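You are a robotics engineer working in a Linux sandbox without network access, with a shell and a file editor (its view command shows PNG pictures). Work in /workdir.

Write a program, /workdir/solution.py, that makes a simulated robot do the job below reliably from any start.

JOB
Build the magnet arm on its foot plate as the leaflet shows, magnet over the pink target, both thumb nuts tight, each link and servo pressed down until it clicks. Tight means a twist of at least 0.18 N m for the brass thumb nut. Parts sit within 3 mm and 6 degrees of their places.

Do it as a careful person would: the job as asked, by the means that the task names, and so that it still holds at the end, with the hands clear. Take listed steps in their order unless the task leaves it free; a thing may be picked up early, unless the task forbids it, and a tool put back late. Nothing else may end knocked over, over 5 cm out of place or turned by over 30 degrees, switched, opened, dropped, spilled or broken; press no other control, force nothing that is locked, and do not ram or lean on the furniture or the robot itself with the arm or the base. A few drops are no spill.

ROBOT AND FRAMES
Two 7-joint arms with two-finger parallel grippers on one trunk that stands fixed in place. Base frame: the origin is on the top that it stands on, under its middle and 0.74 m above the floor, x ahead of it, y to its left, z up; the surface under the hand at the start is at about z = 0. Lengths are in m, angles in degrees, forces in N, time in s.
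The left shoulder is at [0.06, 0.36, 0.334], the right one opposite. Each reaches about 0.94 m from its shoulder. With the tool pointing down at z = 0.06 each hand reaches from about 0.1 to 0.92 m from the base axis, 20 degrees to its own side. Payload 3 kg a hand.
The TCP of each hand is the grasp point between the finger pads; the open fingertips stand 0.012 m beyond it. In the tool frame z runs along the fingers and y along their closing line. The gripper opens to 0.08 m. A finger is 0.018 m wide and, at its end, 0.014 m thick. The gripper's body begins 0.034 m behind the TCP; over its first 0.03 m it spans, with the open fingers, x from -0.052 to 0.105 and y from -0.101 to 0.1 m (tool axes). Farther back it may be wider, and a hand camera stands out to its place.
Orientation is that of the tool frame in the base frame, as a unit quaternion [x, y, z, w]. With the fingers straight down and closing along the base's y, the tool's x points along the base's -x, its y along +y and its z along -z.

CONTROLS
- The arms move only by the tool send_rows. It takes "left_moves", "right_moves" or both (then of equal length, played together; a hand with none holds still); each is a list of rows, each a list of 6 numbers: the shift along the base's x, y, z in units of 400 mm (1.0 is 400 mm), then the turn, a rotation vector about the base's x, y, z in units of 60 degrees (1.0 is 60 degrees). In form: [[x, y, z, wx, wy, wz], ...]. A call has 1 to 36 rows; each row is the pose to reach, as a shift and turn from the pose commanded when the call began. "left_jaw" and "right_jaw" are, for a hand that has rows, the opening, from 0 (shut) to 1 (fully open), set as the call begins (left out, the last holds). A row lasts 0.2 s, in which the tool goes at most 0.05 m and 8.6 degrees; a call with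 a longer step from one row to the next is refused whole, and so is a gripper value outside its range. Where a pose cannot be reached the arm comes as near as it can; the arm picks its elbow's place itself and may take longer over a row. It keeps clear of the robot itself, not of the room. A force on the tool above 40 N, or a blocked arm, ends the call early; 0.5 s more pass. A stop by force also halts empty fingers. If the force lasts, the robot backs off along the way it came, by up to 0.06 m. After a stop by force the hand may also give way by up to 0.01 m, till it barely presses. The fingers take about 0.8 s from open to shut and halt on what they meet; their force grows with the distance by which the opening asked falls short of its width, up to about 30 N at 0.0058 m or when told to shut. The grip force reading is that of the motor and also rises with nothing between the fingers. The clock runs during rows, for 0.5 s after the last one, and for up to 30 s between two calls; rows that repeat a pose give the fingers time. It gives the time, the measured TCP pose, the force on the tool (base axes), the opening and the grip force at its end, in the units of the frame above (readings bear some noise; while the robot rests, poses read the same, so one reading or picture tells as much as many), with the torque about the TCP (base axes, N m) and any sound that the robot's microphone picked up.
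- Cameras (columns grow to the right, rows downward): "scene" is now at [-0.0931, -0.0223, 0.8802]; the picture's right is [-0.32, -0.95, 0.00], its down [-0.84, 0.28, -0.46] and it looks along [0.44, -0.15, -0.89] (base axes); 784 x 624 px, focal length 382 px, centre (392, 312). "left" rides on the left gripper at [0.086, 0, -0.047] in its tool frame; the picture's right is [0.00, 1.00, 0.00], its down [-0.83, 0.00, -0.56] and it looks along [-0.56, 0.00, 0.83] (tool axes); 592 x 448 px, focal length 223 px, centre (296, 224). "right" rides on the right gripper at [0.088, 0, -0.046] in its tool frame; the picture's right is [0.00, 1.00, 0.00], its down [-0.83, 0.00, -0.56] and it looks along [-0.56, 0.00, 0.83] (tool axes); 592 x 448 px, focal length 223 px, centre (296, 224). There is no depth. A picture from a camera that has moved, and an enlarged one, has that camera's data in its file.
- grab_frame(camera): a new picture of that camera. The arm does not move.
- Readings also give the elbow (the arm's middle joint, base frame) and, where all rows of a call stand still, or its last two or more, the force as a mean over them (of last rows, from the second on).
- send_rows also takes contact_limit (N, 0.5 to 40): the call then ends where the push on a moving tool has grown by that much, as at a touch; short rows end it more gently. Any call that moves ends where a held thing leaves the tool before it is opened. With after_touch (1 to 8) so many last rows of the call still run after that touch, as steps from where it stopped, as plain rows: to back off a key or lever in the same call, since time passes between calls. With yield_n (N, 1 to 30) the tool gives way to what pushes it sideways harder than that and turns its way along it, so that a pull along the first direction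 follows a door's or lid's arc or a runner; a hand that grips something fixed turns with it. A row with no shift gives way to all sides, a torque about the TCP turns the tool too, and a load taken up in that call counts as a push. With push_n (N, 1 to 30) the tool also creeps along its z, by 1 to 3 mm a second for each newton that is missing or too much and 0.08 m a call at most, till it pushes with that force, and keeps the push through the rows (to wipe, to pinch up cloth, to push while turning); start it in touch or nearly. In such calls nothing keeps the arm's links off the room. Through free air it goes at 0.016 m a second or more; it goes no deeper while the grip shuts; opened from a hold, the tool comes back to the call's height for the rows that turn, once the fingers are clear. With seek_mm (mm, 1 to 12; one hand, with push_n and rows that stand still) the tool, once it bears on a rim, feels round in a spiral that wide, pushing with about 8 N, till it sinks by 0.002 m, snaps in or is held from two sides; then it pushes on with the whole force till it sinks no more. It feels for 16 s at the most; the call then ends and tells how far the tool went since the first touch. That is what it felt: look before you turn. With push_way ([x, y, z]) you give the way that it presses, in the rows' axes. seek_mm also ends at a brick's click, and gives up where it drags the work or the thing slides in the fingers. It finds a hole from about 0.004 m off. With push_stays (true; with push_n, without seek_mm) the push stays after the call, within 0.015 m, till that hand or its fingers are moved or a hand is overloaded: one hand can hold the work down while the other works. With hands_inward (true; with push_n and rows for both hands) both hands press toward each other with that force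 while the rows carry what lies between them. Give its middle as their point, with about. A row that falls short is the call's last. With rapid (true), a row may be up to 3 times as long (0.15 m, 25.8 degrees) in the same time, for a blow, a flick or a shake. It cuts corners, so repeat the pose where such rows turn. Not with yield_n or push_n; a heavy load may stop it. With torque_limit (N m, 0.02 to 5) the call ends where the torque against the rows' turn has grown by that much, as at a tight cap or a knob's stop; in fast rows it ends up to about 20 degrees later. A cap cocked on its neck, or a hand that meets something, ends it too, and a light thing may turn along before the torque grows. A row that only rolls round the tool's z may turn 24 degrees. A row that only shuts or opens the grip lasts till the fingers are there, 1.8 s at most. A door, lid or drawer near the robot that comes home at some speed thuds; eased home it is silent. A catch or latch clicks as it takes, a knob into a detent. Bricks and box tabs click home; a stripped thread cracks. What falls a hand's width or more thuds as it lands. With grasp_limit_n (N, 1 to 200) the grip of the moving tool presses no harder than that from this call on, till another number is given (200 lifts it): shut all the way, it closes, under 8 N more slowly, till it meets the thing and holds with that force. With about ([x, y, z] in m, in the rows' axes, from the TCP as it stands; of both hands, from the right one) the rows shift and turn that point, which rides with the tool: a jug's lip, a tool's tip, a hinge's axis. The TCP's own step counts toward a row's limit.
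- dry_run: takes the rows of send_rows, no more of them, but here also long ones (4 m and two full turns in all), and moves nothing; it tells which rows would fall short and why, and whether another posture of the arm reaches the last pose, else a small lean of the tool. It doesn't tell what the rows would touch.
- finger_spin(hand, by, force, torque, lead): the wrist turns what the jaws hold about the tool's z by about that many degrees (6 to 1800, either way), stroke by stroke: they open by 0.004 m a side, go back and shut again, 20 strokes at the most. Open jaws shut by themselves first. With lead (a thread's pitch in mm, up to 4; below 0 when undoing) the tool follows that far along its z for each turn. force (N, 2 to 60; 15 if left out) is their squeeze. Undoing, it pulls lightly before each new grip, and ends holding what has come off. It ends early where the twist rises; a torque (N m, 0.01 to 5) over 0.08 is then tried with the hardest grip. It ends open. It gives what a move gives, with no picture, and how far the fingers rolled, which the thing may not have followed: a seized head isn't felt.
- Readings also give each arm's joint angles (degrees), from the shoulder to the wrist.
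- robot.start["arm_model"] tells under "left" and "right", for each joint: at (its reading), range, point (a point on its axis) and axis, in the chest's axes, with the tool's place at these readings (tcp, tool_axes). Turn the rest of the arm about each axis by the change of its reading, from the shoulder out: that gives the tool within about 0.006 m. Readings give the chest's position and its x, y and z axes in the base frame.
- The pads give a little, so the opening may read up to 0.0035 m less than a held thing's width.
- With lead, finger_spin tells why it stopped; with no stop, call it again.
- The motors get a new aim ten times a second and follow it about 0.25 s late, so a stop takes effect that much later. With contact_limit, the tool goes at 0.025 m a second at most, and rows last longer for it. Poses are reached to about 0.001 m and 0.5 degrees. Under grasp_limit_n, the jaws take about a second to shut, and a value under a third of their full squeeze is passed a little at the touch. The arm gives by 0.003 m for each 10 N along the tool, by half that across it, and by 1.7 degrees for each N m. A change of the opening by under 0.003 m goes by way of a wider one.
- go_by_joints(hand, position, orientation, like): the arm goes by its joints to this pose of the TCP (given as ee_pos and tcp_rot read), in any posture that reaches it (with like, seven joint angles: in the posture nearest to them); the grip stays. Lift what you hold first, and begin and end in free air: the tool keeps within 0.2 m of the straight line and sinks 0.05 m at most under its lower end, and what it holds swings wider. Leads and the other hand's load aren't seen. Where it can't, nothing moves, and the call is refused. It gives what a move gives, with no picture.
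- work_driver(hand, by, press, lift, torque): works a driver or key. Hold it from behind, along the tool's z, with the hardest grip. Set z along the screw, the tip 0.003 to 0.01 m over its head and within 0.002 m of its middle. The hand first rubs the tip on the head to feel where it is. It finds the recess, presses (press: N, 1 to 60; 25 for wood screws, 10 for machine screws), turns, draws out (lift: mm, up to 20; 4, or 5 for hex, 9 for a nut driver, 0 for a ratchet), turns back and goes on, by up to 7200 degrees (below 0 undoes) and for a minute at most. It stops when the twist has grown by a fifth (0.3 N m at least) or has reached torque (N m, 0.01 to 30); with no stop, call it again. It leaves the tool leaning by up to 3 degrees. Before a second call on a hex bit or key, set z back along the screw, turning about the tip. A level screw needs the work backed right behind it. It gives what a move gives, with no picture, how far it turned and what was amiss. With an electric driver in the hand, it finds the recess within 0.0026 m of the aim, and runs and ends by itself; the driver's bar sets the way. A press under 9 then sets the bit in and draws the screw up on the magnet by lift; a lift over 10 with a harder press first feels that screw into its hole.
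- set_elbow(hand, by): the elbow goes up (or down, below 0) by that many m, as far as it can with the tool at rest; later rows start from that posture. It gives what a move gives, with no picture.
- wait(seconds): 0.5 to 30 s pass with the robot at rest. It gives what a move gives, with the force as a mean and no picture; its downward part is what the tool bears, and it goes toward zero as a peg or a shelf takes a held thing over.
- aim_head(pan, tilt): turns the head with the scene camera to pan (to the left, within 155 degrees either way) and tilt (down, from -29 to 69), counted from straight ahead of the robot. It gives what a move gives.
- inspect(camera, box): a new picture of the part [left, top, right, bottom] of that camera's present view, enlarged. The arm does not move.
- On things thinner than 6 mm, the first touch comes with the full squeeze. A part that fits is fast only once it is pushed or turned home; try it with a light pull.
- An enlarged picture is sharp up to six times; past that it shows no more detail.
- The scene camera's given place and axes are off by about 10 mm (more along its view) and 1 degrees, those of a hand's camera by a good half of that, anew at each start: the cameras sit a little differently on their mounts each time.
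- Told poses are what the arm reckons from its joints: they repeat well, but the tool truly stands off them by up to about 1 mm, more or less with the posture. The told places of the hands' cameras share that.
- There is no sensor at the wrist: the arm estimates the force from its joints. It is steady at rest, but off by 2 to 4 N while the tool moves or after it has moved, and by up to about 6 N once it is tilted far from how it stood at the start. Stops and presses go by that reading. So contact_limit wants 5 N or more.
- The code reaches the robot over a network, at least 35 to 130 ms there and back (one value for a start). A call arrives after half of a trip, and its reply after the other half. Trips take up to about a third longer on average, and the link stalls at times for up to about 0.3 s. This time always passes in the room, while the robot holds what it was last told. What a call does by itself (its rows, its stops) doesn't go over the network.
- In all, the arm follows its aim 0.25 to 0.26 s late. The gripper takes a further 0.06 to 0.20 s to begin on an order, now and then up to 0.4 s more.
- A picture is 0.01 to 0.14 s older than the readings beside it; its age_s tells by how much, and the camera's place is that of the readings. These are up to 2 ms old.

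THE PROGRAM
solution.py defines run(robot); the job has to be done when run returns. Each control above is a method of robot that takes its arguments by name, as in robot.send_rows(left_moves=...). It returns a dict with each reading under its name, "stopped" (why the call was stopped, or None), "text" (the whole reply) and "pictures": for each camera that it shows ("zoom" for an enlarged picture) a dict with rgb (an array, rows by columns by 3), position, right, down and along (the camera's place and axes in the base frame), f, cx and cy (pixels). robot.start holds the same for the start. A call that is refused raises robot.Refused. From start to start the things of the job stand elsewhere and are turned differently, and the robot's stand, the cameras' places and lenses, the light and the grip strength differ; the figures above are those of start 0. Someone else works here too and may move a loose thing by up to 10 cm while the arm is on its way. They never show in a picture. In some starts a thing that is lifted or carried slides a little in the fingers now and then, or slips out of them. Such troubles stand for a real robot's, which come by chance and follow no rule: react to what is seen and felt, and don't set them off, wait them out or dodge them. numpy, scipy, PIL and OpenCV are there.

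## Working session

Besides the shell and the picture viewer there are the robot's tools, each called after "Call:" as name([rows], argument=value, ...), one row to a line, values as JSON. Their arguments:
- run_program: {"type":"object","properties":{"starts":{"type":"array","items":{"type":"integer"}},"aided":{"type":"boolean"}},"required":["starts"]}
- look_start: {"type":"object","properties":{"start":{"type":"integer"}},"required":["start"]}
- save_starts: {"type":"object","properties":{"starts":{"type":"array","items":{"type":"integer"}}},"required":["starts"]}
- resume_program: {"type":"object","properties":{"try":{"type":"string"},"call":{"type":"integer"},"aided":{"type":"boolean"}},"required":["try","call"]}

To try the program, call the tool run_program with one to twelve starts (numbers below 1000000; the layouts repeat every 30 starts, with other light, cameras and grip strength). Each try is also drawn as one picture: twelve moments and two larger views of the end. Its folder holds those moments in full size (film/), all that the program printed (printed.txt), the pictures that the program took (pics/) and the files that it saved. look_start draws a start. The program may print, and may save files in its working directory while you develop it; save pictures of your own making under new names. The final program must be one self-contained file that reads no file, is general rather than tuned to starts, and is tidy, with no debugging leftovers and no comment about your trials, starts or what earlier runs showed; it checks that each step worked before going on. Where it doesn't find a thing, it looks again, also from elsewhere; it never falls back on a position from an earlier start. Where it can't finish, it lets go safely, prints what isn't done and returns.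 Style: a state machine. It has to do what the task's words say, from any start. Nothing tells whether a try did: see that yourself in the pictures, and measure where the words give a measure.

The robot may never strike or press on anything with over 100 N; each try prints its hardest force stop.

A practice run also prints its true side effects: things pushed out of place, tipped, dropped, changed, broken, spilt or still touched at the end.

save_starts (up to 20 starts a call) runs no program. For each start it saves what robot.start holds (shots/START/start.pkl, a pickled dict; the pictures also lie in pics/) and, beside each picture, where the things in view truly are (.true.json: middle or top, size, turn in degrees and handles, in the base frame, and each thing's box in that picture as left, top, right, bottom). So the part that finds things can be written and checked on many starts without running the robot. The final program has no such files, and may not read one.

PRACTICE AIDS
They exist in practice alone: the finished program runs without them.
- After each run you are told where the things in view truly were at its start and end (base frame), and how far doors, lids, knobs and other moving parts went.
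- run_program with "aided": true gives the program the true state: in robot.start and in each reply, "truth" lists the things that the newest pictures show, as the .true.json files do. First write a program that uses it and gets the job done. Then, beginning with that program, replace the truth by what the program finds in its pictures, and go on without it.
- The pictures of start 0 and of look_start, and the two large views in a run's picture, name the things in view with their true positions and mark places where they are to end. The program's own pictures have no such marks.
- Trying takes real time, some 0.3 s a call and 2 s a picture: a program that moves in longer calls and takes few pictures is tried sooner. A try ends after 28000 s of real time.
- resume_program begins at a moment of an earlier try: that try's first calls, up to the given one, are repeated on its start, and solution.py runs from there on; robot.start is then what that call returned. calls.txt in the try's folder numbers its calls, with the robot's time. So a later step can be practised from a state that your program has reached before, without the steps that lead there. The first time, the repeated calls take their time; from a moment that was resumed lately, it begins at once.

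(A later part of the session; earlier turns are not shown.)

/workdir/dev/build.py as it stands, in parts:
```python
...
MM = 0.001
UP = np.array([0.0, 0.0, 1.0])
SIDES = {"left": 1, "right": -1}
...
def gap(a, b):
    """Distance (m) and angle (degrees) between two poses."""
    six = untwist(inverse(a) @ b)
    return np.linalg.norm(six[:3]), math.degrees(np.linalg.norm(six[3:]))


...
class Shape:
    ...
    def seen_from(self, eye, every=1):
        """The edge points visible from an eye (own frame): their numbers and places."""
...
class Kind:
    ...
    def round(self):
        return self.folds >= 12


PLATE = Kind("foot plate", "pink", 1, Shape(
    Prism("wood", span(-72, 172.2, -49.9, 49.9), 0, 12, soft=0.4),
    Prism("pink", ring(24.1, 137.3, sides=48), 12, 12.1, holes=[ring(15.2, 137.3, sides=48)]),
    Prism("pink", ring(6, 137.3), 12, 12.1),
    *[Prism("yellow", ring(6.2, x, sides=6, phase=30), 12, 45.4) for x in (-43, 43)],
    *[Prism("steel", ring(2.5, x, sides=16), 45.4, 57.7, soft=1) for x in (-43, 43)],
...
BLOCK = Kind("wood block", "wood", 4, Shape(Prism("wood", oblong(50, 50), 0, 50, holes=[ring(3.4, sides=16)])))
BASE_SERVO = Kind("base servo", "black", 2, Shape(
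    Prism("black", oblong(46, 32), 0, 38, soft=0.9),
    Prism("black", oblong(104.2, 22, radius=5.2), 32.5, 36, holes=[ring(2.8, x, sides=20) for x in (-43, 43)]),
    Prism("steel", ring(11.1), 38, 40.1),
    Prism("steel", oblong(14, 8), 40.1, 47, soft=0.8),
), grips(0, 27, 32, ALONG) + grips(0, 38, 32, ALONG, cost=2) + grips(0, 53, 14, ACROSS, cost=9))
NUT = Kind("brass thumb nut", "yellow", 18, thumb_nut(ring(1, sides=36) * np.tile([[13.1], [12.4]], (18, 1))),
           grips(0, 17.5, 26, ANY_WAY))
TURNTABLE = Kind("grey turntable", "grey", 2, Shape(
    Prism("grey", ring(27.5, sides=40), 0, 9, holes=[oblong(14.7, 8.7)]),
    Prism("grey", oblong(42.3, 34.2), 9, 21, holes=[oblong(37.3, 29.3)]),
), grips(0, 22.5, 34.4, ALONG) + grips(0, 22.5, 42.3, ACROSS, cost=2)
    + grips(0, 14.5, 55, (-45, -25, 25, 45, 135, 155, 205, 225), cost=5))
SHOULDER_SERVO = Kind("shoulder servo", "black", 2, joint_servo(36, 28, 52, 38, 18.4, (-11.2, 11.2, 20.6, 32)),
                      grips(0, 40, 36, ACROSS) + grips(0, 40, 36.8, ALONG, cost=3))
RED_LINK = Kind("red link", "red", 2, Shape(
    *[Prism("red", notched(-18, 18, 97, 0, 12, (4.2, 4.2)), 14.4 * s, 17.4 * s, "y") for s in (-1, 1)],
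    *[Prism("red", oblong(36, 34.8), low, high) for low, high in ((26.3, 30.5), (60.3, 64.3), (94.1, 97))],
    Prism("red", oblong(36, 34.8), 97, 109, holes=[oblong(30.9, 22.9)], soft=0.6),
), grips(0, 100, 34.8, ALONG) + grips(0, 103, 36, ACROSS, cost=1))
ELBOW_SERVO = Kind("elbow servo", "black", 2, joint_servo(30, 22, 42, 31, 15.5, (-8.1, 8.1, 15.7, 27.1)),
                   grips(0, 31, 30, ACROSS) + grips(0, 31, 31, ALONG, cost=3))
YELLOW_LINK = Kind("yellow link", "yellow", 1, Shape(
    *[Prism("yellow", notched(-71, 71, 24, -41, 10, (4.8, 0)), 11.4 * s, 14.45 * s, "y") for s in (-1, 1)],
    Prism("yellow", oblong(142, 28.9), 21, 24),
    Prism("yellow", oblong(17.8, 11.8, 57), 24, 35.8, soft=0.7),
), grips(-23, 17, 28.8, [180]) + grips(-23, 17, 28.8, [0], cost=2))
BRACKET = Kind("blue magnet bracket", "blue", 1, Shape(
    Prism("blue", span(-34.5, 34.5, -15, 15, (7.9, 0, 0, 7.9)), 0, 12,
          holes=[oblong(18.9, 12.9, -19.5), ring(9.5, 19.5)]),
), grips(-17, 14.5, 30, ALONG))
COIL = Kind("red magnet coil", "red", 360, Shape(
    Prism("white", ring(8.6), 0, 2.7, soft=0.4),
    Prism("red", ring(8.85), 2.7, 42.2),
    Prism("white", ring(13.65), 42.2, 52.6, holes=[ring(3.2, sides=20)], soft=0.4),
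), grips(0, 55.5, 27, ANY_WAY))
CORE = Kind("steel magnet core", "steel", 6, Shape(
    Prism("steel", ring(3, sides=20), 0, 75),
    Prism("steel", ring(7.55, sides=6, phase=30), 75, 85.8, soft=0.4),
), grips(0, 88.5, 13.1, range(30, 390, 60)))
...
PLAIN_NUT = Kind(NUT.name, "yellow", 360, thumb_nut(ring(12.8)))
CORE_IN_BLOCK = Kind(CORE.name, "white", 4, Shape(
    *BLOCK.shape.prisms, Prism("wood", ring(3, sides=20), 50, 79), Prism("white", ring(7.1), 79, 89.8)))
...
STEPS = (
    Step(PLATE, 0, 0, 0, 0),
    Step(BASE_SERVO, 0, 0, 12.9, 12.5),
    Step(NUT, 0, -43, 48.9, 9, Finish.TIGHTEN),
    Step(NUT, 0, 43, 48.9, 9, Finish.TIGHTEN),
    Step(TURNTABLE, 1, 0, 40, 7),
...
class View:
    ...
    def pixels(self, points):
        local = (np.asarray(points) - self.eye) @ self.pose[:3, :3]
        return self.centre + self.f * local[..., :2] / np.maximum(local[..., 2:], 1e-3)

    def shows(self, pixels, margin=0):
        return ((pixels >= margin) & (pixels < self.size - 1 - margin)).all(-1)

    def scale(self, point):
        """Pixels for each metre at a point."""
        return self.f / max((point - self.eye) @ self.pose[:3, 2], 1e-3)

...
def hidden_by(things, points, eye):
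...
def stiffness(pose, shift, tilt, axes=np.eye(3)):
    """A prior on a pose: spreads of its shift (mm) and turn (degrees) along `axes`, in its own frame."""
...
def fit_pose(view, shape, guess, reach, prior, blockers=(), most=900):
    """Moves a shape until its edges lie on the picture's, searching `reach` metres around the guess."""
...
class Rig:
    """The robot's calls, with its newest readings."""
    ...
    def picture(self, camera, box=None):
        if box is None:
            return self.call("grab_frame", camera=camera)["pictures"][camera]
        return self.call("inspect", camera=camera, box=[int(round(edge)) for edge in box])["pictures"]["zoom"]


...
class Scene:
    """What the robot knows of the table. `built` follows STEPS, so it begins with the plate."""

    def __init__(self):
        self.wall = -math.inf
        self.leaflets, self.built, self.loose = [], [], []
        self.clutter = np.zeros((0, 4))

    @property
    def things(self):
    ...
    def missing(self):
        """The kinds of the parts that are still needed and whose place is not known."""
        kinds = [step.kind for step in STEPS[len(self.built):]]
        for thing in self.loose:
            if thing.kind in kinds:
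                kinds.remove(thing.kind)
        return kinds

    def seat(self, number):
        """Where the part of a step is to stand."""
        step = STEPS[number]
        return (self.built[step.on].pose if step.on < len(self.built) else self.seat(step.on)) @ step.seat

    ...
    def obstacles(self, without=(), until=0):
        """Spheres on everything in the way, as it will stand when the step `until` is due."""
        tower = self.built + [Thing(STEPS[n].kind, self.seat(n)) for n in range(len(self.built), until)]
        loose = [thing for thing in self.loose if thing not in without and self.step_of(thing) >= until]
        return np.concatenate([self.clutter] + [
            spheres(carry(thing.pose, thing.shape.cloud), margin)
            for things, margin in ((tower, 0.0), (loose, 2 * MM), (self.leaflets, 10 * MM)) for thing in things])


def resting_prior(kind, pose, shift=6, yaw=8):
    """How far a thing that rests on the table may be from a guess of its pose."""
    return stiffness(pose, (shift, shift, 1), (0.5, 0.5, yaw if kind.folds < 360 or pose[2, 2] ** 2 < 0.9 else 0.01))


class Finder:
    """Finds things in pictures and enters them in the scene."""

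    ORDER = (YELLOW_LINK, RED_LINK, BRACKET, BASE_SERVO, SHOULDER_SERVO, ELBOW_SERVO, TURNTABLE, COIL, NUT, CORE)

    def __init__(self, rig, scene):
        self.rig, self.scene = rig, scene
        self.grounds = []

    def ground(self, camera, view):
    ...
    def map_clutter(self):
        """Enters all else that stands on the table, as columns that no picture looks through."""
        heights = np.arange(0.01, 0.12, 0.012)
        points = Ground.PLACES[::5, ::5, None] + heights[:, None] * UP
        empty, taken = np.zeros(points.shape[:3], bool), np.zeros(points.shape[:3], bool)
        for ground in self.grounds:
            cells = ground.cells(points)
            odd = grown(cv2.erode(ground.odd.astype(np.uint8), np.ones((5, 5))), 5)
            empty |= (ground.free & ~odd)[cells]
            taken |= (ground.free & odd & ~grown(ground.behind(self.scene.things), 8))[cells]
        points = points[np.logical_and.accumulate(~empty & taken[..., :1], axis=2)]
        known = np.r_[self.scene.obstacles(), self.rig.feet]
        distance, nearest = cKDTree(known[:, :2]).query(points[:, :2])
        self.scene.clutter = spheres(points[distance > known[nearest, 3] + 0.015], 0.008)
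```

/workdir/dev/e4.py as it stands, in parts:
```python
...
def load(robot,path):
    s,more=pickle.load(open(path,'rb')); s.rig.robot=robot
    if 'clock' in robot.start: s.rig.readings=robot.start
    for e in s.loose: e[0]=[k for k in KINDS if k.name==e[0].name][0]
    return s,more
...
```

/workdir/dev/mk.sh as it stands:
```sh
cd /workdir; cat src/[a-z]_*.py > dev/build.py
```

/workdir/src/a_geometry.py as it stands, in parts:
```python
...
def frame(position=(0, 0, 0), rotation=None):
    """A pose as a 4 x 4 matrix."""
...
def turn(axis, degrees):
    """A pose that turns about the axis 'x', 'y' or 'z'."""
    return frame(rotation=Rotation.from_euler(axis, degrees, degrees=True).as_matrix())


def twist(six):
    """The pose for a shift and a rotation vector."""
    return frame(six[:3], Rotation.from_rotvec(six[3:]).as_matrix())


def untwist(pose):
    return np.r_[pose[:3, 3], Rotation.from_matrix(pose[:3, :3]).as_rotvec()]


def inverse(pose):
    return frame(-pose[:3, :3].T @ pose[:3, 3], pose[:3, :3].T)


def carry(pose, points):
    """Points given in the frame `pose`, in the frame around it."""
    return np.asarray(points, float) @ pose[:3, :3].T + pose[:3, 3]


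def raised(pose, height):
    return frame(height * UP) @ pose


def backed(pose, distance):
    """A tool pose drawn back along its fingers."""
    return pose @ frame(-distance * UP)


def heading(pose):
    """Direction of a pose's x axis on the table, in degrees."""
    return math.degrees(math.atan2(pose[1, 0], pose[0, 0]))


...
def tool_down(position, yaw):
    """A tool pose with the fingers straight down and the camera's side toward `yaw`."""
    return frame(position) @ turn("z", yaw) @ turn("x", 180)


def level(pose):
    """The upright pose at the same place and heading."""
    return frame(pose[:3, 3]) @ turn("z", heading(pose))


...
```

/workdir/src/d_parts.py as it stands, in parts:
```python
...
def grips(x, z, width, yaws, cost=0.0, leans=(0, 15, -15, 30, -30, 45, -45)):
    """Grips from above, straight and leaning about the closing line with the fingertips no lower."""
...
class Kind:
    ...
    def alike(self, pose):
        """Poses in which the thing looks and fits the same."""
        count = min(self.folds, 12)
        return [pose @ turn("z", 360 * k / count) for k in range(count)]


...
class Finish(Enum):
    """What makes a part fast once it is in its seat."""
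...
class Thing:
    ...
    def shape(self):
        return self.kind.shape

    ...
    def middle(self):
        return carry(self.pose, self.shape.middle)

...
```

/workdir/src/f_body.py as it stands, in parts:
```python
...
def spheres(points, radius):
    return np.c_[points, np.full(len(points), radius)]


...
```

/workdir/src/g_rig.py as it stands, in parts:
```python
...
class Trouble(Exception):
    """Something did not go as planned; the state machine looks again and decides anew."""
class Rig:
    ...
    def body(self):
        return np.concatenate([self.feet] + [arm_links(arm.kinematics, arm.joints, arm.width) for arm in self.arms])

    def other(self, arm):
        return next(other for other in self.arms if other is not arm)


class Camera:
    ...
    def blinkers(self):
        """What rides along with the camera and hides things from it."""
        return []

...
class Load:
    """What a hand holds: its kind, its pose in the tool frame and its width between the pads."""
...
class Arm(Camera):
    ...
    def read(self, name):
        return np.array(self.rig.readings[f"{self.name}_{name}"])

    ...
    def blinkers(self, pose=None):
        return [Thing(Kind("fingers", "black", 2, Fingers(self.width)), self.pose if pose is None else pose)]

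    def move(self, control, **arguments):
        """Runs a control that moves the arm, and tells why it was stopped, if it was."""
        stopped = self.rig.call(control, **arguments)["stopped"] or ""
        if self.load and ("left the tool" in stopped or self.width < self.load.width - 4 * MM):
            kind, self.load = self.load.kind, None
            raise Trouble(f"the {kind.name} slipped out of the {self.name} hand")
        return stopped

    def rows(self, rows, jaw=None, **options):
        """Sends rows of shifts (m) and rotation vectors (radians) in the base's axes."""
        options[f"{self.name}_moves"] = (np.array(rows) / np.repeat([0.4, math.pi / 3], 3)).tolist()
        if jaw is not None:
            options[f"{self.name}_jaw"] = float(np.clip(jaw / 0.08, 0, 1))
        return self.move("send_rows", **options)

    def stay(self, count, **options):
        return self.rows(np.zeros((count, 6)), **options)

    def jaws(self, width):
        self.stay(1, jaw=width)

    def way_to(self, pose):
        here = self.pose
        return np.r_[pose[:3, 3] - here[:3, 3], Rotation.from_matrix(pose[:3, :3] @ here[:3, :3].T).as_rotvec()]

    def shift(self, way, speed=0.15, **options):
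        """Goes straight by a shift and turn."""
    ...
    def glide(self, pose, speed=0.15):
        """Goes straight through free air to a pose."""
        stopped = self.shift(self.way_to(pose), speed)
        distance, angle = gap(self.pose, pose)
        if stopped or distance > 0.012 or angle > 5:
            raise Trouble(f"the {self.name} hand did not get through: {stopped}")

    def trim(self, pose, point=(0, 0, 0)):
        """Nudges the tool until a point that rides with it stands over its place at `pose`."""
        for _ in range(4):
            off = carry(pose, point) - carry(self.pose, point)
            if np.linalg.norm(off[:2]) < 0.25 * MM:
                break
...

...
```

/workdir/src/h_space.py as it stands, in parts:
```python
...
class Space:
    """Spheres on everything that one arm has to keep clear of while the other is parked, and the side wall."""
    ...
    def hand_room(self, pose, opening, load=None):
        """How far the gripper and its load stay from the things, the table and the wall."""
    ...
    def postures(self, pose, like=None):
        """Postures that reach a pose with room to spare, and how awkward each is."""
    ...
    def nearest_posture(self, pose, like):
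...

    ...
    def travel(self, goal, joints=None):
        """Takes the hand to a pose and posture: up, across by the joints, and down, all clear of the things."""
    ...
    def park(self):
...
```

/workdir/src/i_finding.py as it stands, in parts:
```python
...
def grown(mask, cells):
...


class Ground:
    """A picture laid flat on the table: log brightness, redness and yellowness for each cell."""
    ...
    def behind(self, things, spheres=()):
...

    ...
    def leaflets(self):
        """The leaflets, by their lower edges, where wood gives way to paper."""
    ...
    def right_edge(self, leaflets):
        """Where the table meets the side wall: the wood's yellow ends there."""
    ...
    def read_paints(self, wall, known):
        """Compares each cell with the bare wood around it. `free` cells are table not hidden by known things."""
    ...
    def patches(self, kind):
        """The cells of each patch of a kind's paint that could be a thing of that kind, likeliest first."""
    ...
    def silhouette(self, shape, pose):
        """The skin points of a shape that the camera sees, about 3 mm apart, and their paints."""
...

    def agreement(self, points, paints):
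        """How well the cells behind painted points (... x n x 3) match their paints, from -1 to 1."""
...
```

```bash
cd /workdir; cat > src/j_scene.py <<'E'
# ---------------------------------------------------------------- what is where

class Scene:
    """What the robot knows of the table. `built` follows STEPS, so it begins with the plate."""

    def __init__(self):
        self.wall = -math.inf
        self.leaflets, self.built, self.loose = [], [], []
        self.clutter = np.zeros((0, 4))
        self.bare = np.zeros(Ground.PLACES.shape[:2], bool)

    @property
    def things(self):
        return self.leaflets + self.built + self.loose

    def missing(self):
        """The kinds of the parts that are still needed and whose place is not known."""
        kinds = [step.kind for step in STEPS[len(self.built):]]
        for thing in self.loose:
            if thing.kind in kinds:
                kinds.remove(thing.kind)
        return kinds

    def forget(self, thing):
        self.loose = [other for other in self.loose if other is not thing]

    def seat(self, number):
        """Where the part of a step is to stand."""
        step = STEPS[number]
        return (self.built[step.on].pose if step.on < len(self.built) else self.seat(step.on)) @ step.seat

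    def step_of(self, thing):
        return next((n for n in range(len(self.built), len(STEPS)) if STEPS[n].kind is thing.kind), len(STEPS))

    def obstacles(self, without=(), until=0):
        """Spheres on everything in the way, as it will stand when the step `until` is due."""
        tower = self.built + [Thing(STEPS[n].kind, self.seat(n)) for n in range(len(self.built), until)]
        loose = [thing for thing in self.loose if thing not in without and self.step_of(thing) >= until]
        return np.concatenate([self.clutter] + [
            spheres(carry(thing.pose, thing.shape.cloud), margin)
            for things, margin in ((tower, 0.0), (loose, 2 * MM), (self.leaflets, 10 * MM)) for thing in things])

    def space(self, arm, without=(), until=0):
        return Space(arm, self.obstacles(without, until), self.wall)


def resting_prior(kind, pose, shift=6):
    """How far a thing that rests on the table may be from a guess of its pose."""
    if kind is PLATE:
        return stiffness(pose, (15, 15, 15), (1, 1, 4))
    return stiffness(pose, (shift, shift, 1), (0.5, 0.5, 8 if kind.folds < 360 or pose[2, 2] ** 2 < 0.9 else 0.01))


@dataclass
class Sighting:
    """A camera's told pose, and the plate's pose as fitted in that camera's frame."""
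    told: np.ndarray
    seen: np.ndarray
    weight: np.ndarray


def reconcile(sightings, plate, plate_spread):
    """The correction of a camera's pose, and the plate's pose, that agree best with some sightings."""
    floor = np.diag(np.repeat([0.3 * MM, math.radians(0.08)], 3) ** 2)
    roots = [np.linalg.cholesky(np.linalg.inv(np.linalg.inv(seen.weight + np.eye(6)) + floor)).T for seen in sightings]
    spread = np.r_[np.full(3, 0.01), np.full(3, 0.02), plate_spread * np.array([1, 1, 0.03, 0.4, 0.4, 4])]

    def misfit(x):
        back = inverse(plate @ twist(x[6:]))
        return np.concatenate([root @ untwist(back @ seen.told @ twist(x[:6]) @ seen.seen)
                               for root, seen in zip(roots, sightings)] + [x / spread])

    best = least_squares(misfit, np.zeros(12), x_scale=0.001)
    DEV[0].log("reconcile", best.x * 1000, round(best.cost, 1))  #D
    return twist(best.x[:6]), level(plate @ twist(best.x[6:] * (1, 1, 0, 1, 1, 1)))


class Finder:
    """Finds things in pictures and enters them in the scene."""

    ORDER = (YELLOW_LINK, RED_LINK, BRACKET, BASE_SERVO, SHOULDER_SERVO, ELBOW_SERVO, TURNTABLE, COIL, NUT, CORE)
    FROM_AFAR = {CORE: CORE_IN_BLOCK, NUT: PLAIN_NUT}

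    def __init__(self, rig, scene):
        self.rig, self.scene = rig, scene

    def landmarks(self, view):
        """Finds the leaflets and the side wall in a wide picture."""
        ground = Ground(view, self.rig.body())
        self.scene.leaflets = ground.leaflets()
        self.scene.wall = ground.right_edge(self.scene.leaflets)
        DEV[0].log("landmarks", [(l.pose[:2, 3], heading(l.pose)) for l in self.scene.leaflets], self.scene.wall)  #D

    def strips(self, first):
        """Enlarged pictures of the head's camera across the table, beginning near y = first."""
        for y in sorted(np.arange(self.scene.wall + 0.15, 0.5, 0.27), key=lambda y: abs(y - first)):
            yield self.rig.head.look(np.array([(x, y + side, 0) for x in (0.03, 0.53) for side in (-0.2, 0.2)]))

    def ground(self, camera, view):
        ground = Ground(view, self.rig.body())
        ground.read_paints(self.scene.wall, self.scene.things + camera.blinkers())
        return ground

    def identify(self, camera, ground, kind, rests=(np.eye(4),)):
        """An enlarged picture of a thing of this kind that a ground shows, and its fit there; or None."""
        blockers, options = self.scene.things + camera.blinkers(), []
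        least = 0.0 if kind in (PLATE, CORE_IN_BLOCK) else 0.3
        for patch in ground.patches(kind)[:6]:
            guesses = [sorted(ground.guesses(kind, rest, patch), key=lambda guess: -guess[0]) for rest in rests]
            top = max((found[0][0] for found in guesses if found), default=-1)
            if top > least:
                options.append((top, [pose for found in guesses for value, pose in found[:14] if value > top - 0.25]))
        for top, poses in sorted(options, key=lambda option: -option[0])[:3]:
            view = camera.look(np.concatenate([carry(pose, kind.shape.corners) for pose in poses]), 0.01)
            fit = max((fit_pose(view, kind.shape, pose, 0.008 if kind is PLATE else 0.006, resting_prior(kind, pose),
                                blockers, 500) for pose in poses), key=lambda fit: fit.score)
            paint = ground.agreement(*ground.silhouette(kind.shape, fit.pose))
            spill = ground.spill(Thing(kind, fit.pose))
            DEV[0].found(camera, view, kind, fit, top=top, paint=paint, spill=spill)  #D
            if fit.score - spill > 0.47 and (kind is PLATE or paint > max(least, top - 0.3)):
                return view, fit
        return None

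    def scan(self, camera, view):
        """Looks for the missing parts in one picture, and returns its ground."""
        scene, ground = self.scene, self.ground(camera, view)
        for kind in sorted(scene.missing(), key=self.ORDER.index):
            found = self.identify(camera, ground, self.FROM_AFAR.get(kind, kind))
            if found:
                pose = found[1].pose
                things = [Thing(kind, pose)]
                if kind is CORE:
                    scene.loose = [thing for thing in scene.loose if thing.kind is not BLOCK]
                    things = [Thing(BLOCK, pose), Thing(CORE, raised(pose, 4 * MM))]
                scene.loose += things
                ground.free &= ~grown(ground.behind(things), 3)
                apart = np.linalg.norm(scene.clutter[:, :2] - things[0].middle[:2], axis=1)
                scene.clutter = scene.clutter[apart > things[0].shape.radius + 0.01]
        scene.bare |= ground.free & ~ground.odd
        return ground

    def map_clutter(self, grounds):
        """Enters all else that stands on the table, as columns that no picture looks through."""
        heights = np.arange(0.01, 0.12, 0.012)
        points = Ground.PLACES[::5, ::5, None] + heights[:, None] * UP
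        empty, taken = np.zeros(points.shape[:3], bool), np.zeros(points.shape[:3], bool)
        for ground in grounds:
            cells = ground.cells(points)
            odd = grown(cv2.erode(ground.odd.astype(np.uint8), np.ones((5, 5))), 5)
            empty |= (ground.free & ~odd)[cells]
            taken |= (ground.free & odd & ~grown(ground.behind(self.scene.things), 8))[cells]
        points = points[np.logical_and.accumulate(~empty & taken[..., :1], axis=2)]
        known = np.r_[self.scene.obstacles(), self.rig.feet]
        distance, nearest = cKDTree(known[:, :2]).query(points[:, :2])
        self.scene.clutter = spheres(points[distance > known[nearest, 3] + 0.015], 0.008)

    def blockers(self, camera, thing):
        held = [camera.held] if camera.load else []
        return [other for other in self.scene.things if other is not thing] + held + camera.blinkers()

    def refit(self, camera, view, thing, reach, turns=(0,)):
        """The best fit of a loose thing near its known pose, also tried turned about its middle."""
        kind = PLAIN_NUT if thing.kind is NUT and view.scale(thing.middle) < 4000 else thing.kind
        guesses = [frame(thing.middle) @ turn("z", yaw) @ frame(-thing.middle) @ thing.pose for yaw in turns]
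        return max((fit_pose(view, kind.shape, guess, reach, resting_prior(kind, guess), self.blockers(camera, thing))
                    for guess in guesses), key=lambda fit: fit.score)

    def drop_the_moved(self, camera, view):
        """Forgets the loose parts that a picture should show plainly and does not."""
        for thing in self.scene.loose:
            points = carry(thing.pose, thing.shape.cloud)
            plain = view.shows(view.pixels(points)) & ~hidden_by(self.blockers(camera, thing), points, view.eye)
            if thing.kind not in (BLOCK, CORE) and plain.mean() > 0.85 and view.scale(thing.middle) > 700:
                fit = self.refit(camera, view, thing, 0.005)
                DEV[0].found(camera, view, thing.kind, fit, neighbour=1)  #D
                if fit.score < 0.33:
                    self.scene.forget(thing)


E
cat > src/k_planner.py <<'E'
# ---------------------------------------------------------------- choosing hands, grips and places

APPROACH = 0.09


@dataclass
class Plan:
    """A hand takes a thing to a goal: the seat of a step, or (with no step) a place on the table."""
    thing: Thing
    arm: Arm
    grip: Grip
    goal: np.ndarray
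    step: Step | None
    cost: float

    @property
    def hover(self):
        """How high over its goal the thing is looked at."""
        return hover_over(self.step)


def hover_over(step):
    return max(0.06, step.depth * MM + 0.03) if step else 0.04


class Planner:
    """Decides what to move next. Plans that went wrong are liked less from then on."""

    def __init__(self, rig, scene):
        self.rig, self.scene = rig, scene
        self.setbacks = Counter()

    def spaces(self, without, until=0):
        return [self.scene.space(arm, without, until) for arm in self.rig.arms]

    def dislike(self, plan):
        self.setbacks[plan.arm, plan.grip] += 6
        self.setbacks[plan.arm, plan.thing.kind] += 2

    def picks(self, thing, spaces, bound):
        """The ways to pick a thing up, each with its cost, as long as one could still cost less than bound()."""
        for grip in sorted(thing.kind.grips, key=lambda grip: grip.cost):
            if grip.cost > bound():
                return
            pose = thing.pose @ grip.pose
            for space in spaces:
                access = space.access(pose, backed(pose, APPROACH), grip.opening)
                if access:
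                    setbacks = self.setbacks[space.arm, grip] + self.setbacks[space.arm, thing.kind]
                    yield space, grip, grip.cost + access.cost + setbacks

    def pick_cost(self, thing, until=0, without=()):
        least = math.inf
        for *_, cost in self.picks(thing, self.spaces([thing, *without], until), lambda: least - 8):
            least = min(least, cost)
        return least

    def transfer(self, thing, goals, step, spaces):
        """The best plan that takes a thing to one of some goals, or None."""
        best = None
        for space, grip, cost in self.picks(thing, spaces, lambda: best.cost - 9 if best else math.inf):
            for goal in goals:
                pose = goal @ grip.pose
                access = space.access(pose, raised(pose, hover_over(step)), grip.opening)
                if access and (not best or cost + access.cost < best.cost):
                    best = Plan(thing, space.arm, grip, goal, step, cost + access.cost)
        return best

    def install(self, thing, without=()):
        """The best plan that takes a thing straight to its seat when its step is due, or None."""
        number = self.scene.step_of(thing)
        step, seats = STEPS[number], thing.kind.alike(self.scene.seat(number))
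        spaces = self.spaces([thing, *without], number)
        if step.finish is Finish.TIGHTEN:
            grip = thing.kind.grips[0]
            if min(spaces[0].hand_room(seat @ grip.pose, grip.opening) for seat in seats) < MM:
                return None
        return self.transfer(thing, seats, step, spaces)

    def clearings(self, thing):
        """Places on the bare table for a thing: roomy, near it, and apart from each other."""
        obstacles = np.r_[self.scene.obstacles([thing]), self.scene.obstacles([thing], len(STEPS)), self.rig.feet]
        taken = (~grown(self.scene.bare, 12)).astype(np.uint8)
        for x, y, _, radius in obstacles[obstacles[:, 2] < 0.3]:
            cv2.circle(taken, (round((y - Ground.Y[0]) / Ground.CELL), round((x - Ground.X[0]) / Ground.CELL)),
                       math.ceil(radius / Ground.CELL), 1, -1)
        room = cv2.distanceTransform(1 - taken, cv2.DIST_L2, 5)[::10, ::10] * Ground.CELL - thing.shape.radius
        places = Ground.PLACES[::10, ::10][room > 0.01]
        cost = -np.minimum(room[room > 0.01], 0.09) + 0.06 * np.linalg.norm(places - thing.middle, axis=1)
        chosen = [thing.middle]
        for place in places[np.argsort(cost)]:
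            if len(chosen) <= 12 and min(math.dist(place[:2], other[:2]) for other in chosen) > 0.05:
                chosen.append(place)
        return chosen[1:]

    def relocation(self, thing):
        """A plan that moves a thing to a clearing from which it can go straight to its seat, or None."""
        if thing.kind in (BLOCK, CORE) or self.pick_cost(thing) == math.inf:
            return None
        spaces = self.spaces([thing])
        for place in self.clearings(thing):
            goals = [frame(place) @ turn("z", heading(thing.pose) + yaw) for yaw in range(0, 360, 30)]
            for _ in range(3):
                plan = self.transfer(thing, goals, None, spaces)
                if not plan:
                    break
                if self.install(Thing(thing.kind, plan.goal), [thing]):
                    return plan
                goals = [goal for goal in goals if 45 < gap(goal, plan.goal)[1] < 135]
        return None

    def make_room_for(self, thing):
        """A plan that moves a part which is in the way of a thing or of its seat, or None."""
        seat = self.scene.seat(self.scene.step_of(thing))[:2, 3]
        near = [other for other in self.scene.loose if other is not thing and other.kind not in (BLOCK, CORE)
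                and min(math.dist(other.middle[:2], place) for place in (thing.middle[:2], seat)) < 0.2]
        stuck = self.pick_cost(thing) == math.inf
        for group in [[other] for other in near] + [near]:
            if self.pick_cost(thing, 0, group) < math.inf if stuck else self.install(thing, group):
                plan = next(filter(None, map(self.relocation, group)), None)
                if plan:
                    return plan
        return None

    def rescue(self):
        """A plan that moves a part which the growing arm would soon put out of reach, or None."""
        for thing in self.scene.loose:
            number = self.scene.step_of(thing)
            if len(self.scene.built) < number < len(STEPS):
                later = self.pick_cost(thing, number)
                if later > 18 and self.pick_cost(thing) < later - 6:
                    plan = self.relocation(thing)
                    if plan:
                        return plan
        return None

    def next_plan(self):
        kind = STEPS[len(self.scene.built)].kind
        due = [thing for thing in self.scene.loose if thing.kind is kind]
        if not due:
            raise Trouble(f"the {kind.name} is not to be found")
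        plan = (self.rescue() or min(filter(None, map(self.install, due)), key=lambda plan: plan.cost, default=None)
                or next(filter(None, map(self.relocation, due)), None)
                or next(filter(None, map(self.make_room_for, due)), None))
        if not plan:
            raise Trouble(f"no hand can bring the {kind.name} to its seat")
        return plan


E
cat > src/l_job.py <<'E'
# ---------------------------------------------------------------- the job

class State(Enum):
    SURVEY = auto()
    CALIBRATE = auto()
    SEARCH = auto()
    CHOOSE = auto()
    APPROACH = auto()
    GRASP = auto()
    ALIGN = auto()
    SET_DOWN = auto()
    INSERT = auto()
    PRESS = auto()
    TIGHTEN = auto()
    RELEASE = auto()
    RECOVER = auto()
    INSPECT = auto()
    GIVE_UP = auto()
    DONE = auto()


class Job:
    """The state machine. Each state is the method of that name and returns the next state."""

    PATIENCE = 12

    def __init__(self, robot):
        self.rig, self.scene = Rig(robot), Scene()
        self.finder, self.planner = Finder(self.rig, self.scene), Planner(self.rig, self.scene)
        self.uncalibrated, self.head_sighting, self.mapped = list(self.rig.arms), None, False
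        self.plan, self.focus = None, np.zeros(3)
        self.troubles, self.last_trouble = Counter(), None
        self.clicks_before, self.tries = 0, 0

    def run(self, state=State.SURVEY):
        while state is not State.DONE:
            DEV[0].state(self, state)  #D
            try:
                state = getattr(self, state.name.lower())()
            except Trouble as trouble:
                DEV[0].log("TROUBLE", trouble)  #D
                self.last_trouble = trouble
                self.troubles[len(self.scene.built)] += 1
                state = State.RECOVER if self.troubles[len(self.scene.built)] <= self.PATIENCE else State.GIVE_UP

    def free_space(self, arm, without=()):
        """Parks the other arm and gives the space that this one may move in."""
        self.scene.space(self.rig.other(arm)).park()
        return self.scene.space(arm, without)

    def park_both(self):
        for arm in self.rig.arms:
            self.scene.space(arm).park()

    # ---- getting to know the table

    def survey(self):
        """Takes the arms out of the head's view and finds the leaflets, the wall and the foot plate."""
        head = self.rig.head
        for arm in self.rig.arms:
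            if not arm.parked:
                arm.glide(raised(arm.pose, 0.08))
        self.park_both()
        head.aim((0, -15, 15)[self.troubles[0] % 3], 62)
        self.finder.landmarks(head.lens)
        for strip in self.finder.strips(-0.1):
            found = self.finder.identify(head, self.finder.ground(head, strip), PLATE)
            if found:
                view, fit = found
                self.head_sighting = Sighting(view.told, inverse(view.pose) @ fit.pose, fit.weight)
                place = view.eye + (fit.pose[:3, 3] - view.eye) * view.eye[2] / (view.eye[2] - fit.pose[2, 3])
                self.scene.built = [Thing(PLATE, level(frame(place, fit.pose[:3, :3])))]
                return State.CALIBRATE
        raise Trouble("the foot plate is not to be seen")

    def calibrate(self):
        """Finds how a hand's camera sits on its mount, from pictures of the plate while the wrist turns."""
        arm, plate = self.uncalibrated[0], self.scene.built[0]
        space, sightings, guess = self.free_space(arm), [], plate.pose
        along = 0.05 + SIDES[arm.name] * (0.02 + 0.02 * (self.troubles[1] % 3))
        for farther, wrist in ((0.09, -45), (0, -45), (0, 75), (0, -165)):
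            spot = carry(guess, (along + SIDES[arm.name] * farther, 0, 0.16))
            joints = space.nearest_posture(tool_down(spot, 180), PARKED)
            if joints is None:
                continue
            pose = tool_down(spot, 180 + joints[6] - wrist)
            space.travel(pose, np.r_[joints[:6], wrist])
            view = arm.look(plate.corners, 0.02)
            fit = fit_pose(view, PLATE.shape, plate.pose, 0.008 if sightings else 0.018,
                           stiffness(plate.pose, (15, 15, 15), (2, 2, 3)), arm.blinkers())
            DEV[0].found(arm, view, PLATE, fit)  #D
            if fit.score > 0.5:
                sightings.append(Sighting(view.told, inverse(view.pose) @ fit.pose, fit.weight))
                first = len(self.uncalibrated) == len(self.rig.arms)
                arm.correction, plate.pose = reconcile(sightings, guess, 0.015 if first else 0.004)
        if len(sightings) < 3:
            raise Trouble(f"the {arm.name} camera does not show the foot plate well")
        self.uncalibrated.remove(arm)
        if self.uncalibrated:
            return State.CALIBRATE
        head = self.rig.head
        head.correction = reconcile([self.head_sighting], plate.pose, 0.0005)[0]
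        self.park_both()
        self.finder.landmarks(head.look())
        self.focus = plate.middle
        return State.SEARCH

    def look_out(self, spot, facing):
        """Brings a hand's camera over the table to look at a spot, and returns that arm or None."""
        options = []
        for space in self.planner.spaces(()):
            for yaw in facing + np.arange(-150, 181, 30):
                pose = tool_down(spot + 0.38 * UP, yaw) @ frame((0.14, 0, 0))
                joints, cost = space.postures(pose)
                if len(joints) and space.hand_room(pose, 0.08) > 0.03:
                    options.append((cost.min() + abs(yaw - facing) / 12, space, pose, joints[cost.argmin()]))
        if not options:
            return None
        _, space, pose, joints = min(options, key=lambda option: option[0])
        self.free_space(space.arm).travel(pose, joints)
        space.arm.jaws(0.08)
        return space.arm

    def views(self):
        """Cameras with their pictures of the table: first the head's, then the hands' from more and more places."""
        self.park_both()
        for strip in self.finder.strips(self.focus[1]):
            yield self.rig.head, strip
        spots = [np.array([x, y, 0]) for x in (0.14, 0.36) for y in np.arange(self.scene.wall + 0.14, 0.5, 0.22)]
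        rounds = [(self.focus * (0, 1, 0) + (0.3, 0.13 * side, 0), 25 * side) for side in SIDES.values()]
        rounds += [(spot, facing) for facing in (0, 180) for spot in sorted(spots, key=lambda s: math.dist(s, self.focus))]
        for spot, facing in rounds:
            arm = self.look_out(spot, facing)
            if arm:
                yield arm, arm.look()

    def search(self):
        """Looks until all parts are found. The first time it also maps what else stands on the table."""
        grounds, cameras = [], Counter()
        if self.scene.missing() or not self.mapped:
            for camera, view in self.views():
                grounds.append(self.finder.scan(camera, view))
                cameras[camera is self.rig.head] += 1
                if not self.scene.missing() and (self.mapped or cameras[False] >= 2):
                    break
        if not self.mapped:
            self.finder.map_clutter(grounds)
            self.mapped = True
        return State.CHOOSE

    # ---- moving one part

    def choose(self):
        if len(self.scene.built) == len(STEPS):
            return State.INSPECT
        self.plan = None
        self.plan, self.tries = self.planner.next_plan(), 0
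        self.focus = self.plan.thing.middle
        DEV[0].plan(self.plan)  #D
        return State.APPROACH

    def pick_access(self, space):
        pose = self.plan.thing.pose @ self.plan.grip.pose
        access = space.access(pose, backed(pose, APPROACH), self.plan.grip.opening)
        if not access:
            raise Trouble(f"there is no room to grasp the {self.plan.thing.kind.name}")
        return pose, access

    def locate(self, view, reach, turns=(0,)):
        """Measures the planned thing's pose anew."""
        thing = self.plan.thing
        fit = self.finder.refit(self.plan.arm, view, thing, reach, turns)
        DEV[0].found(self.plan.arm, view, thing.kind, fit)  #D
        if fit.score < 0.4:
            self.scene.forget(thing)
            raise Trouble(f"the {thing.kind.name} is not where it was")
        thing.pose = fit.pose

    def approach(self):
        """Brings the open hand over the thing, making sure that it and its neighbours are still there."""
        arm, thing, grip = self.plan.arm, self.plan.thing, self.plan.grip
        self.free_space(arm)
        pose, access = self.pick_access(self.scene.space(arm, [thing]))
        arm.jaws(grip.opening)
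        self.scene.space(arm).travel(backed(pose, APPROACH), access.joints)
        self.finder.drop_the_moved(arm, arm.look())
        if thing not in self.scene.loose or len(self.scene.missing()) > self.missing_before:
            raise Trouble("something on the table has been moved")
        turns = {CORE: (0, 30), NUT: (0,), COIL: (0,)}.get(thing.kind, range(0, 360 // thing.kind.folds, 90))
        self.locate(arm.look(thing.corners, 0.015), 0.006, turns)
        if gap(pose, thing.pose @ grip.pose)[1] > 20:
            return State.CHOOSE
        pose, _ = self.pick_access(self.scene.space(arm, [thing]))
        arm.glide(backed(pose, 0.04), 0.1)
        self.locate(arm.look(thing.corners, 0.008), 0.003)
        return State.GRASP

    def grasp(self):
        arm, thing, grip = self.plan.arm, self.plan.thing, self.plan.grip
        pose = thing.pose @ grip.pose
        arm.glide(backed(pose, 0.032), 0.1)
        arm.shift(arm.way_to(pose), 0.025, contact_limit=9)
        DEV[0].pose("down", arm, pose)  #D
        self.scene.forget(thing)
        if gap(arm.pose, pose)[0] > 3 * MM:
            raise Trouble(f"the fingers met something over the {thing.kind.name}")
        arm.jaws(0)
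        DEV[0].pose("shut", arm, pose, grip.width)  #D
        if not -2.5 * MM < arm.width - grip.width < 1.5 * MM:
            raise Trouble(f"the fingers did not close well on the {thing.kind.name}")
        arm.load = Load(thing.kind, inverse(grip.pose), grip.width)
        arm.shift((0.06 if thing.kind is CORE else 0.03) * UP, 0.06)
        return State.ALIGN

    def sight_line(self, space, pose):
        """The tool pose over the goal, and its posture, from which the camera sees most of the seat."""
        arm, step, options = self.plan.arm, self.plan.step, []
        for x, y in ((0, 0), (-25, 0), (0, 35), (0, -35), (-25, 35), (-25, -35))[:6 if step else 1]:
            look = raised(pose, self.plan.hover)
            look[:2, 3] += (pose[:2, :2] @ (x, y)) * MM
            access = space.access(pose, look, arm.width)
            if access and space.hand_room(look, arm.width, arm.load) > 5 * MM:
                seen = 1.0
                if step:
                    parent, eye = self.scene.built[step.on], (look @ arm.mount)[:3, 3]
                    points = carry(parent.pose, parent.shape.seen_from(carry(inverse(parent.pose), eye), 3)[1])
                    points = points[np.linalg.norm(points - self.mouth, axis=1) < 0.05]
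                    blockers = arm.blinkers(look) + [Thing(arm.load.kind, look @ arm.load.pose)]
                    seen = 1 - hidden_by(blockers, points, eye).mean()
                options.append((access.cost / 50 + math.hypot(x, y) / 500 - seen, look, access.joints))
        if not options:
            raise Trouble(f"the {arm.name} hand cannot reach the goal with this grip")
        DEV[0].log("sight", [round(o[0], 2) for o in options])  #D
        return min(options, key=lambda option: option[0])[1:]

    @property
    def mouth(self):
        """Where the held part's foot stands when it first meets its seat."""
        return self.plan.goal[:3, 3] + self.plan.step.depth * MM * UP

    def measure_load(self, view):
        """Measures how the part lies in the fingers, also if it has slid or swung between the pads."""
        arm, kind = self.plan.arm, self.plan.arm.load.kind
        tool, spin = arm.pose[:3, :3], {NUT: 10, COIL: 0.01}.get(kind, 0.7)
        guess = arm.held.pose
        fit = fit_pose(view, kind.shape, guess, 0.003, stiffness(guess, (1.5, 0.7, 1.5), (0.5, 1.5, spin), tool), arm.blinkers())
        if fit.score < 0.55:
            for swing in (0, -10, 10, -22, 22):
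                guess = arm.pose @ turn("y", swing) @ arm.load.pose
                wide = fit_pose(view, kind.shape, guess, 0.01, stiffness(guess, (6, 0.7, 6), (0.7, 8, spin), tool), arm.blinkers())
                fit = wide if wide.score > fit.score + 0.03 else fit
        DEV[0].found(arm, view, kind, fit, moved=untwist(arm.load.pose @ inverse(fit.pose) @ arm.pose) * -1000)  #D
        if fit.score < 0.35:
            raise Trouble(f"the {kind.name} is not to be made out in the hand")
        arm.load.pose = inverse(arm.pose) @ fit.pose

    def measure_seat(self, view):
        """Measures the part that the held one goes onto, and moves the goal with it."""
        arm, step = self.plan.arm, self.plan.step
        parent = self.scene.built[step.on]
        prior = stiffness(parent.pose, (2, 2, 1), (0.3, 0.3, 1.0 if parent.kind.folds < 360 else 0.01))
        fit = fit_pose(view, parent.shape, parent.pose, 0.003, prior, self.finder.blockers(arm, parent))
        DEV[0].found(arm, view, parent.kind, fit, moved=untwist(inverse(parent.pose) @ fit.pose) * 1000)  #D
        if fit.score < 0.35:
            raise Trouble(f"the {parent.kind.name} is not to be made out")
        seats = step.kind.alike(level(fit.pose @ step.seat))
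        self.plan.goal = min(seats, key=lambda seat: gap(seat, self.plan.goal)[1])

    def tool_at_goal(self):
        """The tool's pose with the held part at its goal. A round part may keep its heading."""
        arm, goal = self.plan.arm, self.plan.goal
        if arm.load.kind.folds >= 12:
            goal = goal @ turn("z", heading(self.plan.grip.pose @ arm.load.pose))
        return goal @ inverse(arm.load.pose)

    def align(self):
        """Carries the part over its goal and measures both in one picture."""
        arm, step = self.plan.arm, self.plan.step
        space = self.scene.space(arm)
        self.tries += 1
        space.travel(*self.sight_line(space, self.tool_at_goal()))
        points = arm.held.corners
        if step:
            near = self.scene.built[step.on].corners
            points = np.r_[points, near[np.linalg.norm(near - self.mouth, axis=1) < 0.075]]
        view = arm.look(points, 0.01)
        self.measure_load(view)
        if not step:
            return State.SET_DOWN
        self.measure_seat(view)
        return State.INSERT

    def let_go(self):
        arm = self.plan.arm
        width, arm.load = arm.load.width, None
        arm.jaws(width + 0.012)
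        arm.glide(backed(arm.pose, 0.05), 0.08)

    def set_down(self):
        arm, pose = self.plan.arm, self.tool_at_goal()
        arm.glide(raised(pose, 0.012), 0.08)
        arm.shift(arm.way_to(raised(pose, -2 * MM)), 0.015, contact_limit=6)
        DEV[0].pose("set", arm, pose)  #D
        thing = Thing(arm.load.kind, frame(arm.held.pose[:3, 3] * (1, 1, 0)) @ turn("z", heading(arm.held.pose)))
        if arm.held.pose[2, 3] > 4 * MM:
            raise Trouble(f"the {thing.kind.name} met something over the table")
        self.let_go()
        self.scene.loose.append(thing)
        self.plan.thing = thing
        self.locate(arm.look(thing.corners, 0.01), 0.004)
        return State.CHOOSE

    def height(self):
        """How far the held part still stands over its goal."""
        return self.plan.arm.held.pose[2, 3] - self.plan.goal[2, 3]

    def insert(self):
        """Lowers the part into its seat, feeling for the way in where it bears on the rim."""
        arm, step = self.plan.arm, self.plan.step
        depth = step.depth * MM
        arm.glide(raised(self.tool_at_goal(), self.plan.hover), 0.1)
        arm.glide(raised(self.tool_at_goal(), depth + 0.008), 0.08)
        self.measure_load(arm.look(arm.held.corners, 0.008))
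        over = raised(self.tool_at_goal(), depth + 0.003)
        arm.glide(over, 0.05)
        arm.trim(over, arm.load.pose[:3, 3])
        DEV[0].seat("over", self)  #D
        self.clicks_before = self.rig.clicks
        stopped = arm.shift(-0.009 * UP, 0.008, contact_limit=6)
        DEV[0].seat("mouth", self)  #D
        if stopped and self.height() > depth - 2.5 * MM:
            arm.stay(2, push_n=8, seek_mm=3, push_way=[0, 0, -1])
            DEV[0].seat("seek", self)  #D
            if self.height() > depth - 2.5 * MM:
                raise Trouble(f"the {step.kind.name} does not find its way in")
        if step.finish is Finish.TIGHTEN:
            return State.TIGHTEN
        if self.height() > MM:
            arm.shift(-(self.height() + 3 * MM) * UP, 0.02, contact_limit=6)
            DEV[0].seat("slide", self)  #D
        return State.PRESS

    def press(self):
        """Presses a link or servo down until it clicks, and any other part lightly onto its seat."""
        arm, step = self.plan.arm, self.plan.step
        if step.finish is Finish.CLICK:
            for force in (10, 16, 22, 28):
                if self.rig.clicks == self.clicks_before:
                    arm.stay(5, push_n=force, push_way=[0, 0, -1])
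                    DEV[0].seat(f"push{force}", self)  #D
            if self.rig.clicks == self.clicks_before:
                raise Trouble(f"the {step.kind.name} does not click")
        elif self.height() > 1.5 * MM:
            arm.stay(8, push_n=6, push_way=[0, 0, -1])
            DEV[0].seat("push", self)  #D
            if self.height() > 2.5 * MM:
                raise Trouble(f"the {step.kind.name} does not go all the way in")
        return State.RELEASE

    def tighten(self):
        """Spins the nut down its stud, then tries it with the full grip until it holds the twist."""
        arm, grip = self.plan.arm, self.plan.grip
        arm.load = None
        lowest = self.plan.goal[2, 3] + grip.pose[2, 3] - 1.5 * MM
        for _ in range(5):
            turns = np.clip((arm.pose[2, 3] - lowest) / (0.8 * MM), 0.5, 3)
            stopped = arm.move("finger_spin", hand=arm.name, by=360 * turns, force=15, torque=0.25, lead=0.8)
            centred = tool_down(np.r_[self.plan.goal[:2, 3], max(arm.pose[2, 3], lowest + MM)], heading(arm.pose))
            DEV[0].pose("spun", arm, centred, arm.pose[2, 3] - lowest)  #D
            arm.glide(centred, 0.05)
            if stopped or centred[2, 3] < lowest + 2 * MM:
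                arm.jaws(0)
                if abs(arm.width - grip.width) > 2.5 * MM:
                    raise Trouble("the fingers have lost the nut")
                stopped = arm.rows([(0, 0, 0, 0, 0, -0.04 * k) for k in range(1, 13)], torque_limit=0.24)
                DEV[0].pose("tried", arm, centred)  #D
                if "torque" in stopped:
                    arm.load = Load(NUT, inverse(grip.pose), grip.width)
                    return State.RELEASE
        raise Trouble("the nut does not get tight")

    def release(self):
        """Lets go and looks whether the part sits in its seat."""
        arm, step = self.plan.arm, self.plan.step
        thing = Thing(step.kind, self.plan.goal)
        self.let_go()
        view = arm.look(thing.corners, 0.01)
        prior = stiffness(thing.pose, (2, 2, 2), (2, 2, {NUT: 10, COIL: 0.01, CORE: 10}.get(step.kind, 2)))
        fit = fit_pose(view, thing.shape, thing.pose, 0.004, prior, self.finder.blockers(arm, thing))
        DEV[0].found(arm, view, step.kind, fit, moved=untwist(inverse(thing.pose) @ fit.pose) * 1000)  #D
        self.scene.built.append(Thing(step.kind, self.scene.seat(len(self.scene.built))))
        return State.CHOOSE

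    # ---- trouble, and the end

    def recover(self):
        """Backs out of whatever went wrong and goes on from where things stand."""
        plan = self.plan
        if plan and plan.arm.load:
            plan.arm.shift(max(0.01, plan.hover - self.height()) * UP if self.height() < plan.hover else 0.01 * UP, 0.04)
            if self.tries >= 3:
                self.planner.dislike(plan)
                self.plan, self.tries = replace(plan, goal=plan.thing.pose, step=None), 0
            return State.ALIGN
        if plan:
            self.plan = None
            self.planner.dislike(plan)
            if not plan.arm.parked:
                plan.arm.jaws(max(plan.arm.width, plan.grip.opening))
                plan.arm.shift(plan.arm.way_to(backed(plan.arm.pose, 0.05)), 0.08)
        if not self.scene.built:
            return State.SURVEY
        return State.CALIBRATE if self.uncalibrated else State.SEARCH

    def inspect(self):
        self.park_both()
        print("The magnet arm is built.")
        return State.DONE

    def give_up(self):
        print(f"Stopped because {self.last_trouble}.")
        print("Not done: " + ", ".join(step.kind.name for step in STEPS[max(1, len(self.scene.built)):]))
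        return State.DONE


def run(robot):
    Job(robot).run()
E
python - <<'E'
p='/workdir/src/l_job.py'; s=open(p).read()
s=s.replace('''        self.finder.drop_the_moved(arm, arm.look())
        if thing not in self.scene.loose or len(self.scene.missing()) > self.missing_before:
''','''        known = len(self.scene.loose)
        self.finder.drop_the_moved(arm, arm.look())
        if len(self.scene.loose) < known:
''')
open(p,'w').write(s)
E
sh dev/mk.sh; cd dev; export OMP_NUM_THREADS=1 OPENBLAS_NUM_THREADS=1; time python -c "import build"; python - <<'E'
import json
T=json.load(open('/workdir/shots/0/pics/000_scene.true.json')); print(T.keys()); 
for t in T['things']: print(t)
E
```

```text
dict_keys(['time_s', 'things'])
{'name': 'base servo', 'centre': [0.303, -0.005, 0.024], 'size': [0.104, 0.032, 0.047], 'yaw': -155.0, 'tilt': 0, 'foot_top_z': [0.0, 0.047], 'box': [321, 323, 353, 356]}
{'name': 'red magnet coil', 'centre': [0.402, 0.169, 0.027], 'size': [0.027, 0.027, 0.053], 'yaw': -78.0, 'tilt': 0, 'foot_top_z': [0.0, 0.053], 'box': [251, 316, 267, 333]}
{'name': 'steel magnet core', 'centre': [0.319, -0.598, 0.047], 'size': [0.013, 0.015, 0.086], 'yaw': 117.0, 'tilt': 0, 'foot_top_z': [0.004, 0.09], 'box': [553, 257, 563, 269]}
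{'name': 'brass thumb nut', 'centre': [0.458, -0.259, 0.008], 'size': [0.026, 0.026, 0.016], 'yaw': -107.0, 'tilt': 0, 'foot_top_z': [0.0, 0.016], 'box': [409, 263, 419, 273]}
{'name': 'brass thumb nut', 'centre': [0.2, 0.061, 0.008], 'size': [0.026, 0.026, 0.016], 'yaw': -145.0, 'tilt': 0, 'foot_top_z': [0.0, 0.016], 'box': [315, 384, 327, 396]}
{'name': 'grey turntable', 'centre': [0.439, -0.006, 0.011], 'size': [0.055, 0.055, 0.021], 'yaw': -75.0, 'tilt': 0, 'foot_top_z': [0.0, 0.021], 'box': [316, 288, 337, 309]}
{'name': 'shoulder servo', 'centre': [0.2, -0.079, 0.026], 'size': [0.036, 0.037, 0.052], 'yaw': 124.0, 'tilt': 0, 'foot_top_z': [0.0, 0.052], 'box': [368, 357, 388, 382]}
{'name': 'red link', 'centre': [0.429, -0.339, 0.055], 'size': [0.036, 0.035, 0.109], 'yaw': -128.0, 'tilt': 0, 'foot_top_z': [0.0, 0.109], 'box': [437, 240, 458, 277]}
{'name': 'yellow link', 'centre': [0.238, -0.32, 0.018], 'size': [0.142, 0.029, 0.036], 'yaw': -70.0, 'tilt': 0, 'foot_top_z': [0.0, 0.036], 'box': [440, 309, 486, 352]}
{'name': 'blue magnet bracket', 'centre': [0.355, -0.458, 0.006], 'size': [0.069, 0.03, 0.012], 'yaw': -76.0, 'tilt': 0, 'foot_top_z': [0.0, 0.012], 'box': [482, 271, 508, 291]}
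{'name': 'drilled wood block', 'centre': [0.319, -0.598, 0.025], 'size': [0.05, 0.05, 0.05], 'yaw': -63.0, 'tilt': 0, 'foot_top_z': [0.0, 0.05], 'box': [535, 258, 568, 290]}
{'name': 'magnet arm leaflet', 'centre': [0.596, -0.276, 0.133], 'size': [0.42, 0.193, 0.265], 'yaw': -89.0, 'tilt': 0, 'foot_top_z': [0.0, 0.265], 'box': [313, 124, 484, 276]}
{'name': 'gear drive leaflet', 'centre': [0.593, 0.25, 0.133], 'size': [0.42, 0.193, 0.265], 'yaw': -90.0, 'tilt': 0, 'foot_top_z': [0.0, 0.265], 'box': [73, 173, 305, 329]}
real	0m2.360s
user	0m1.204s
sys	0m0.281s
```

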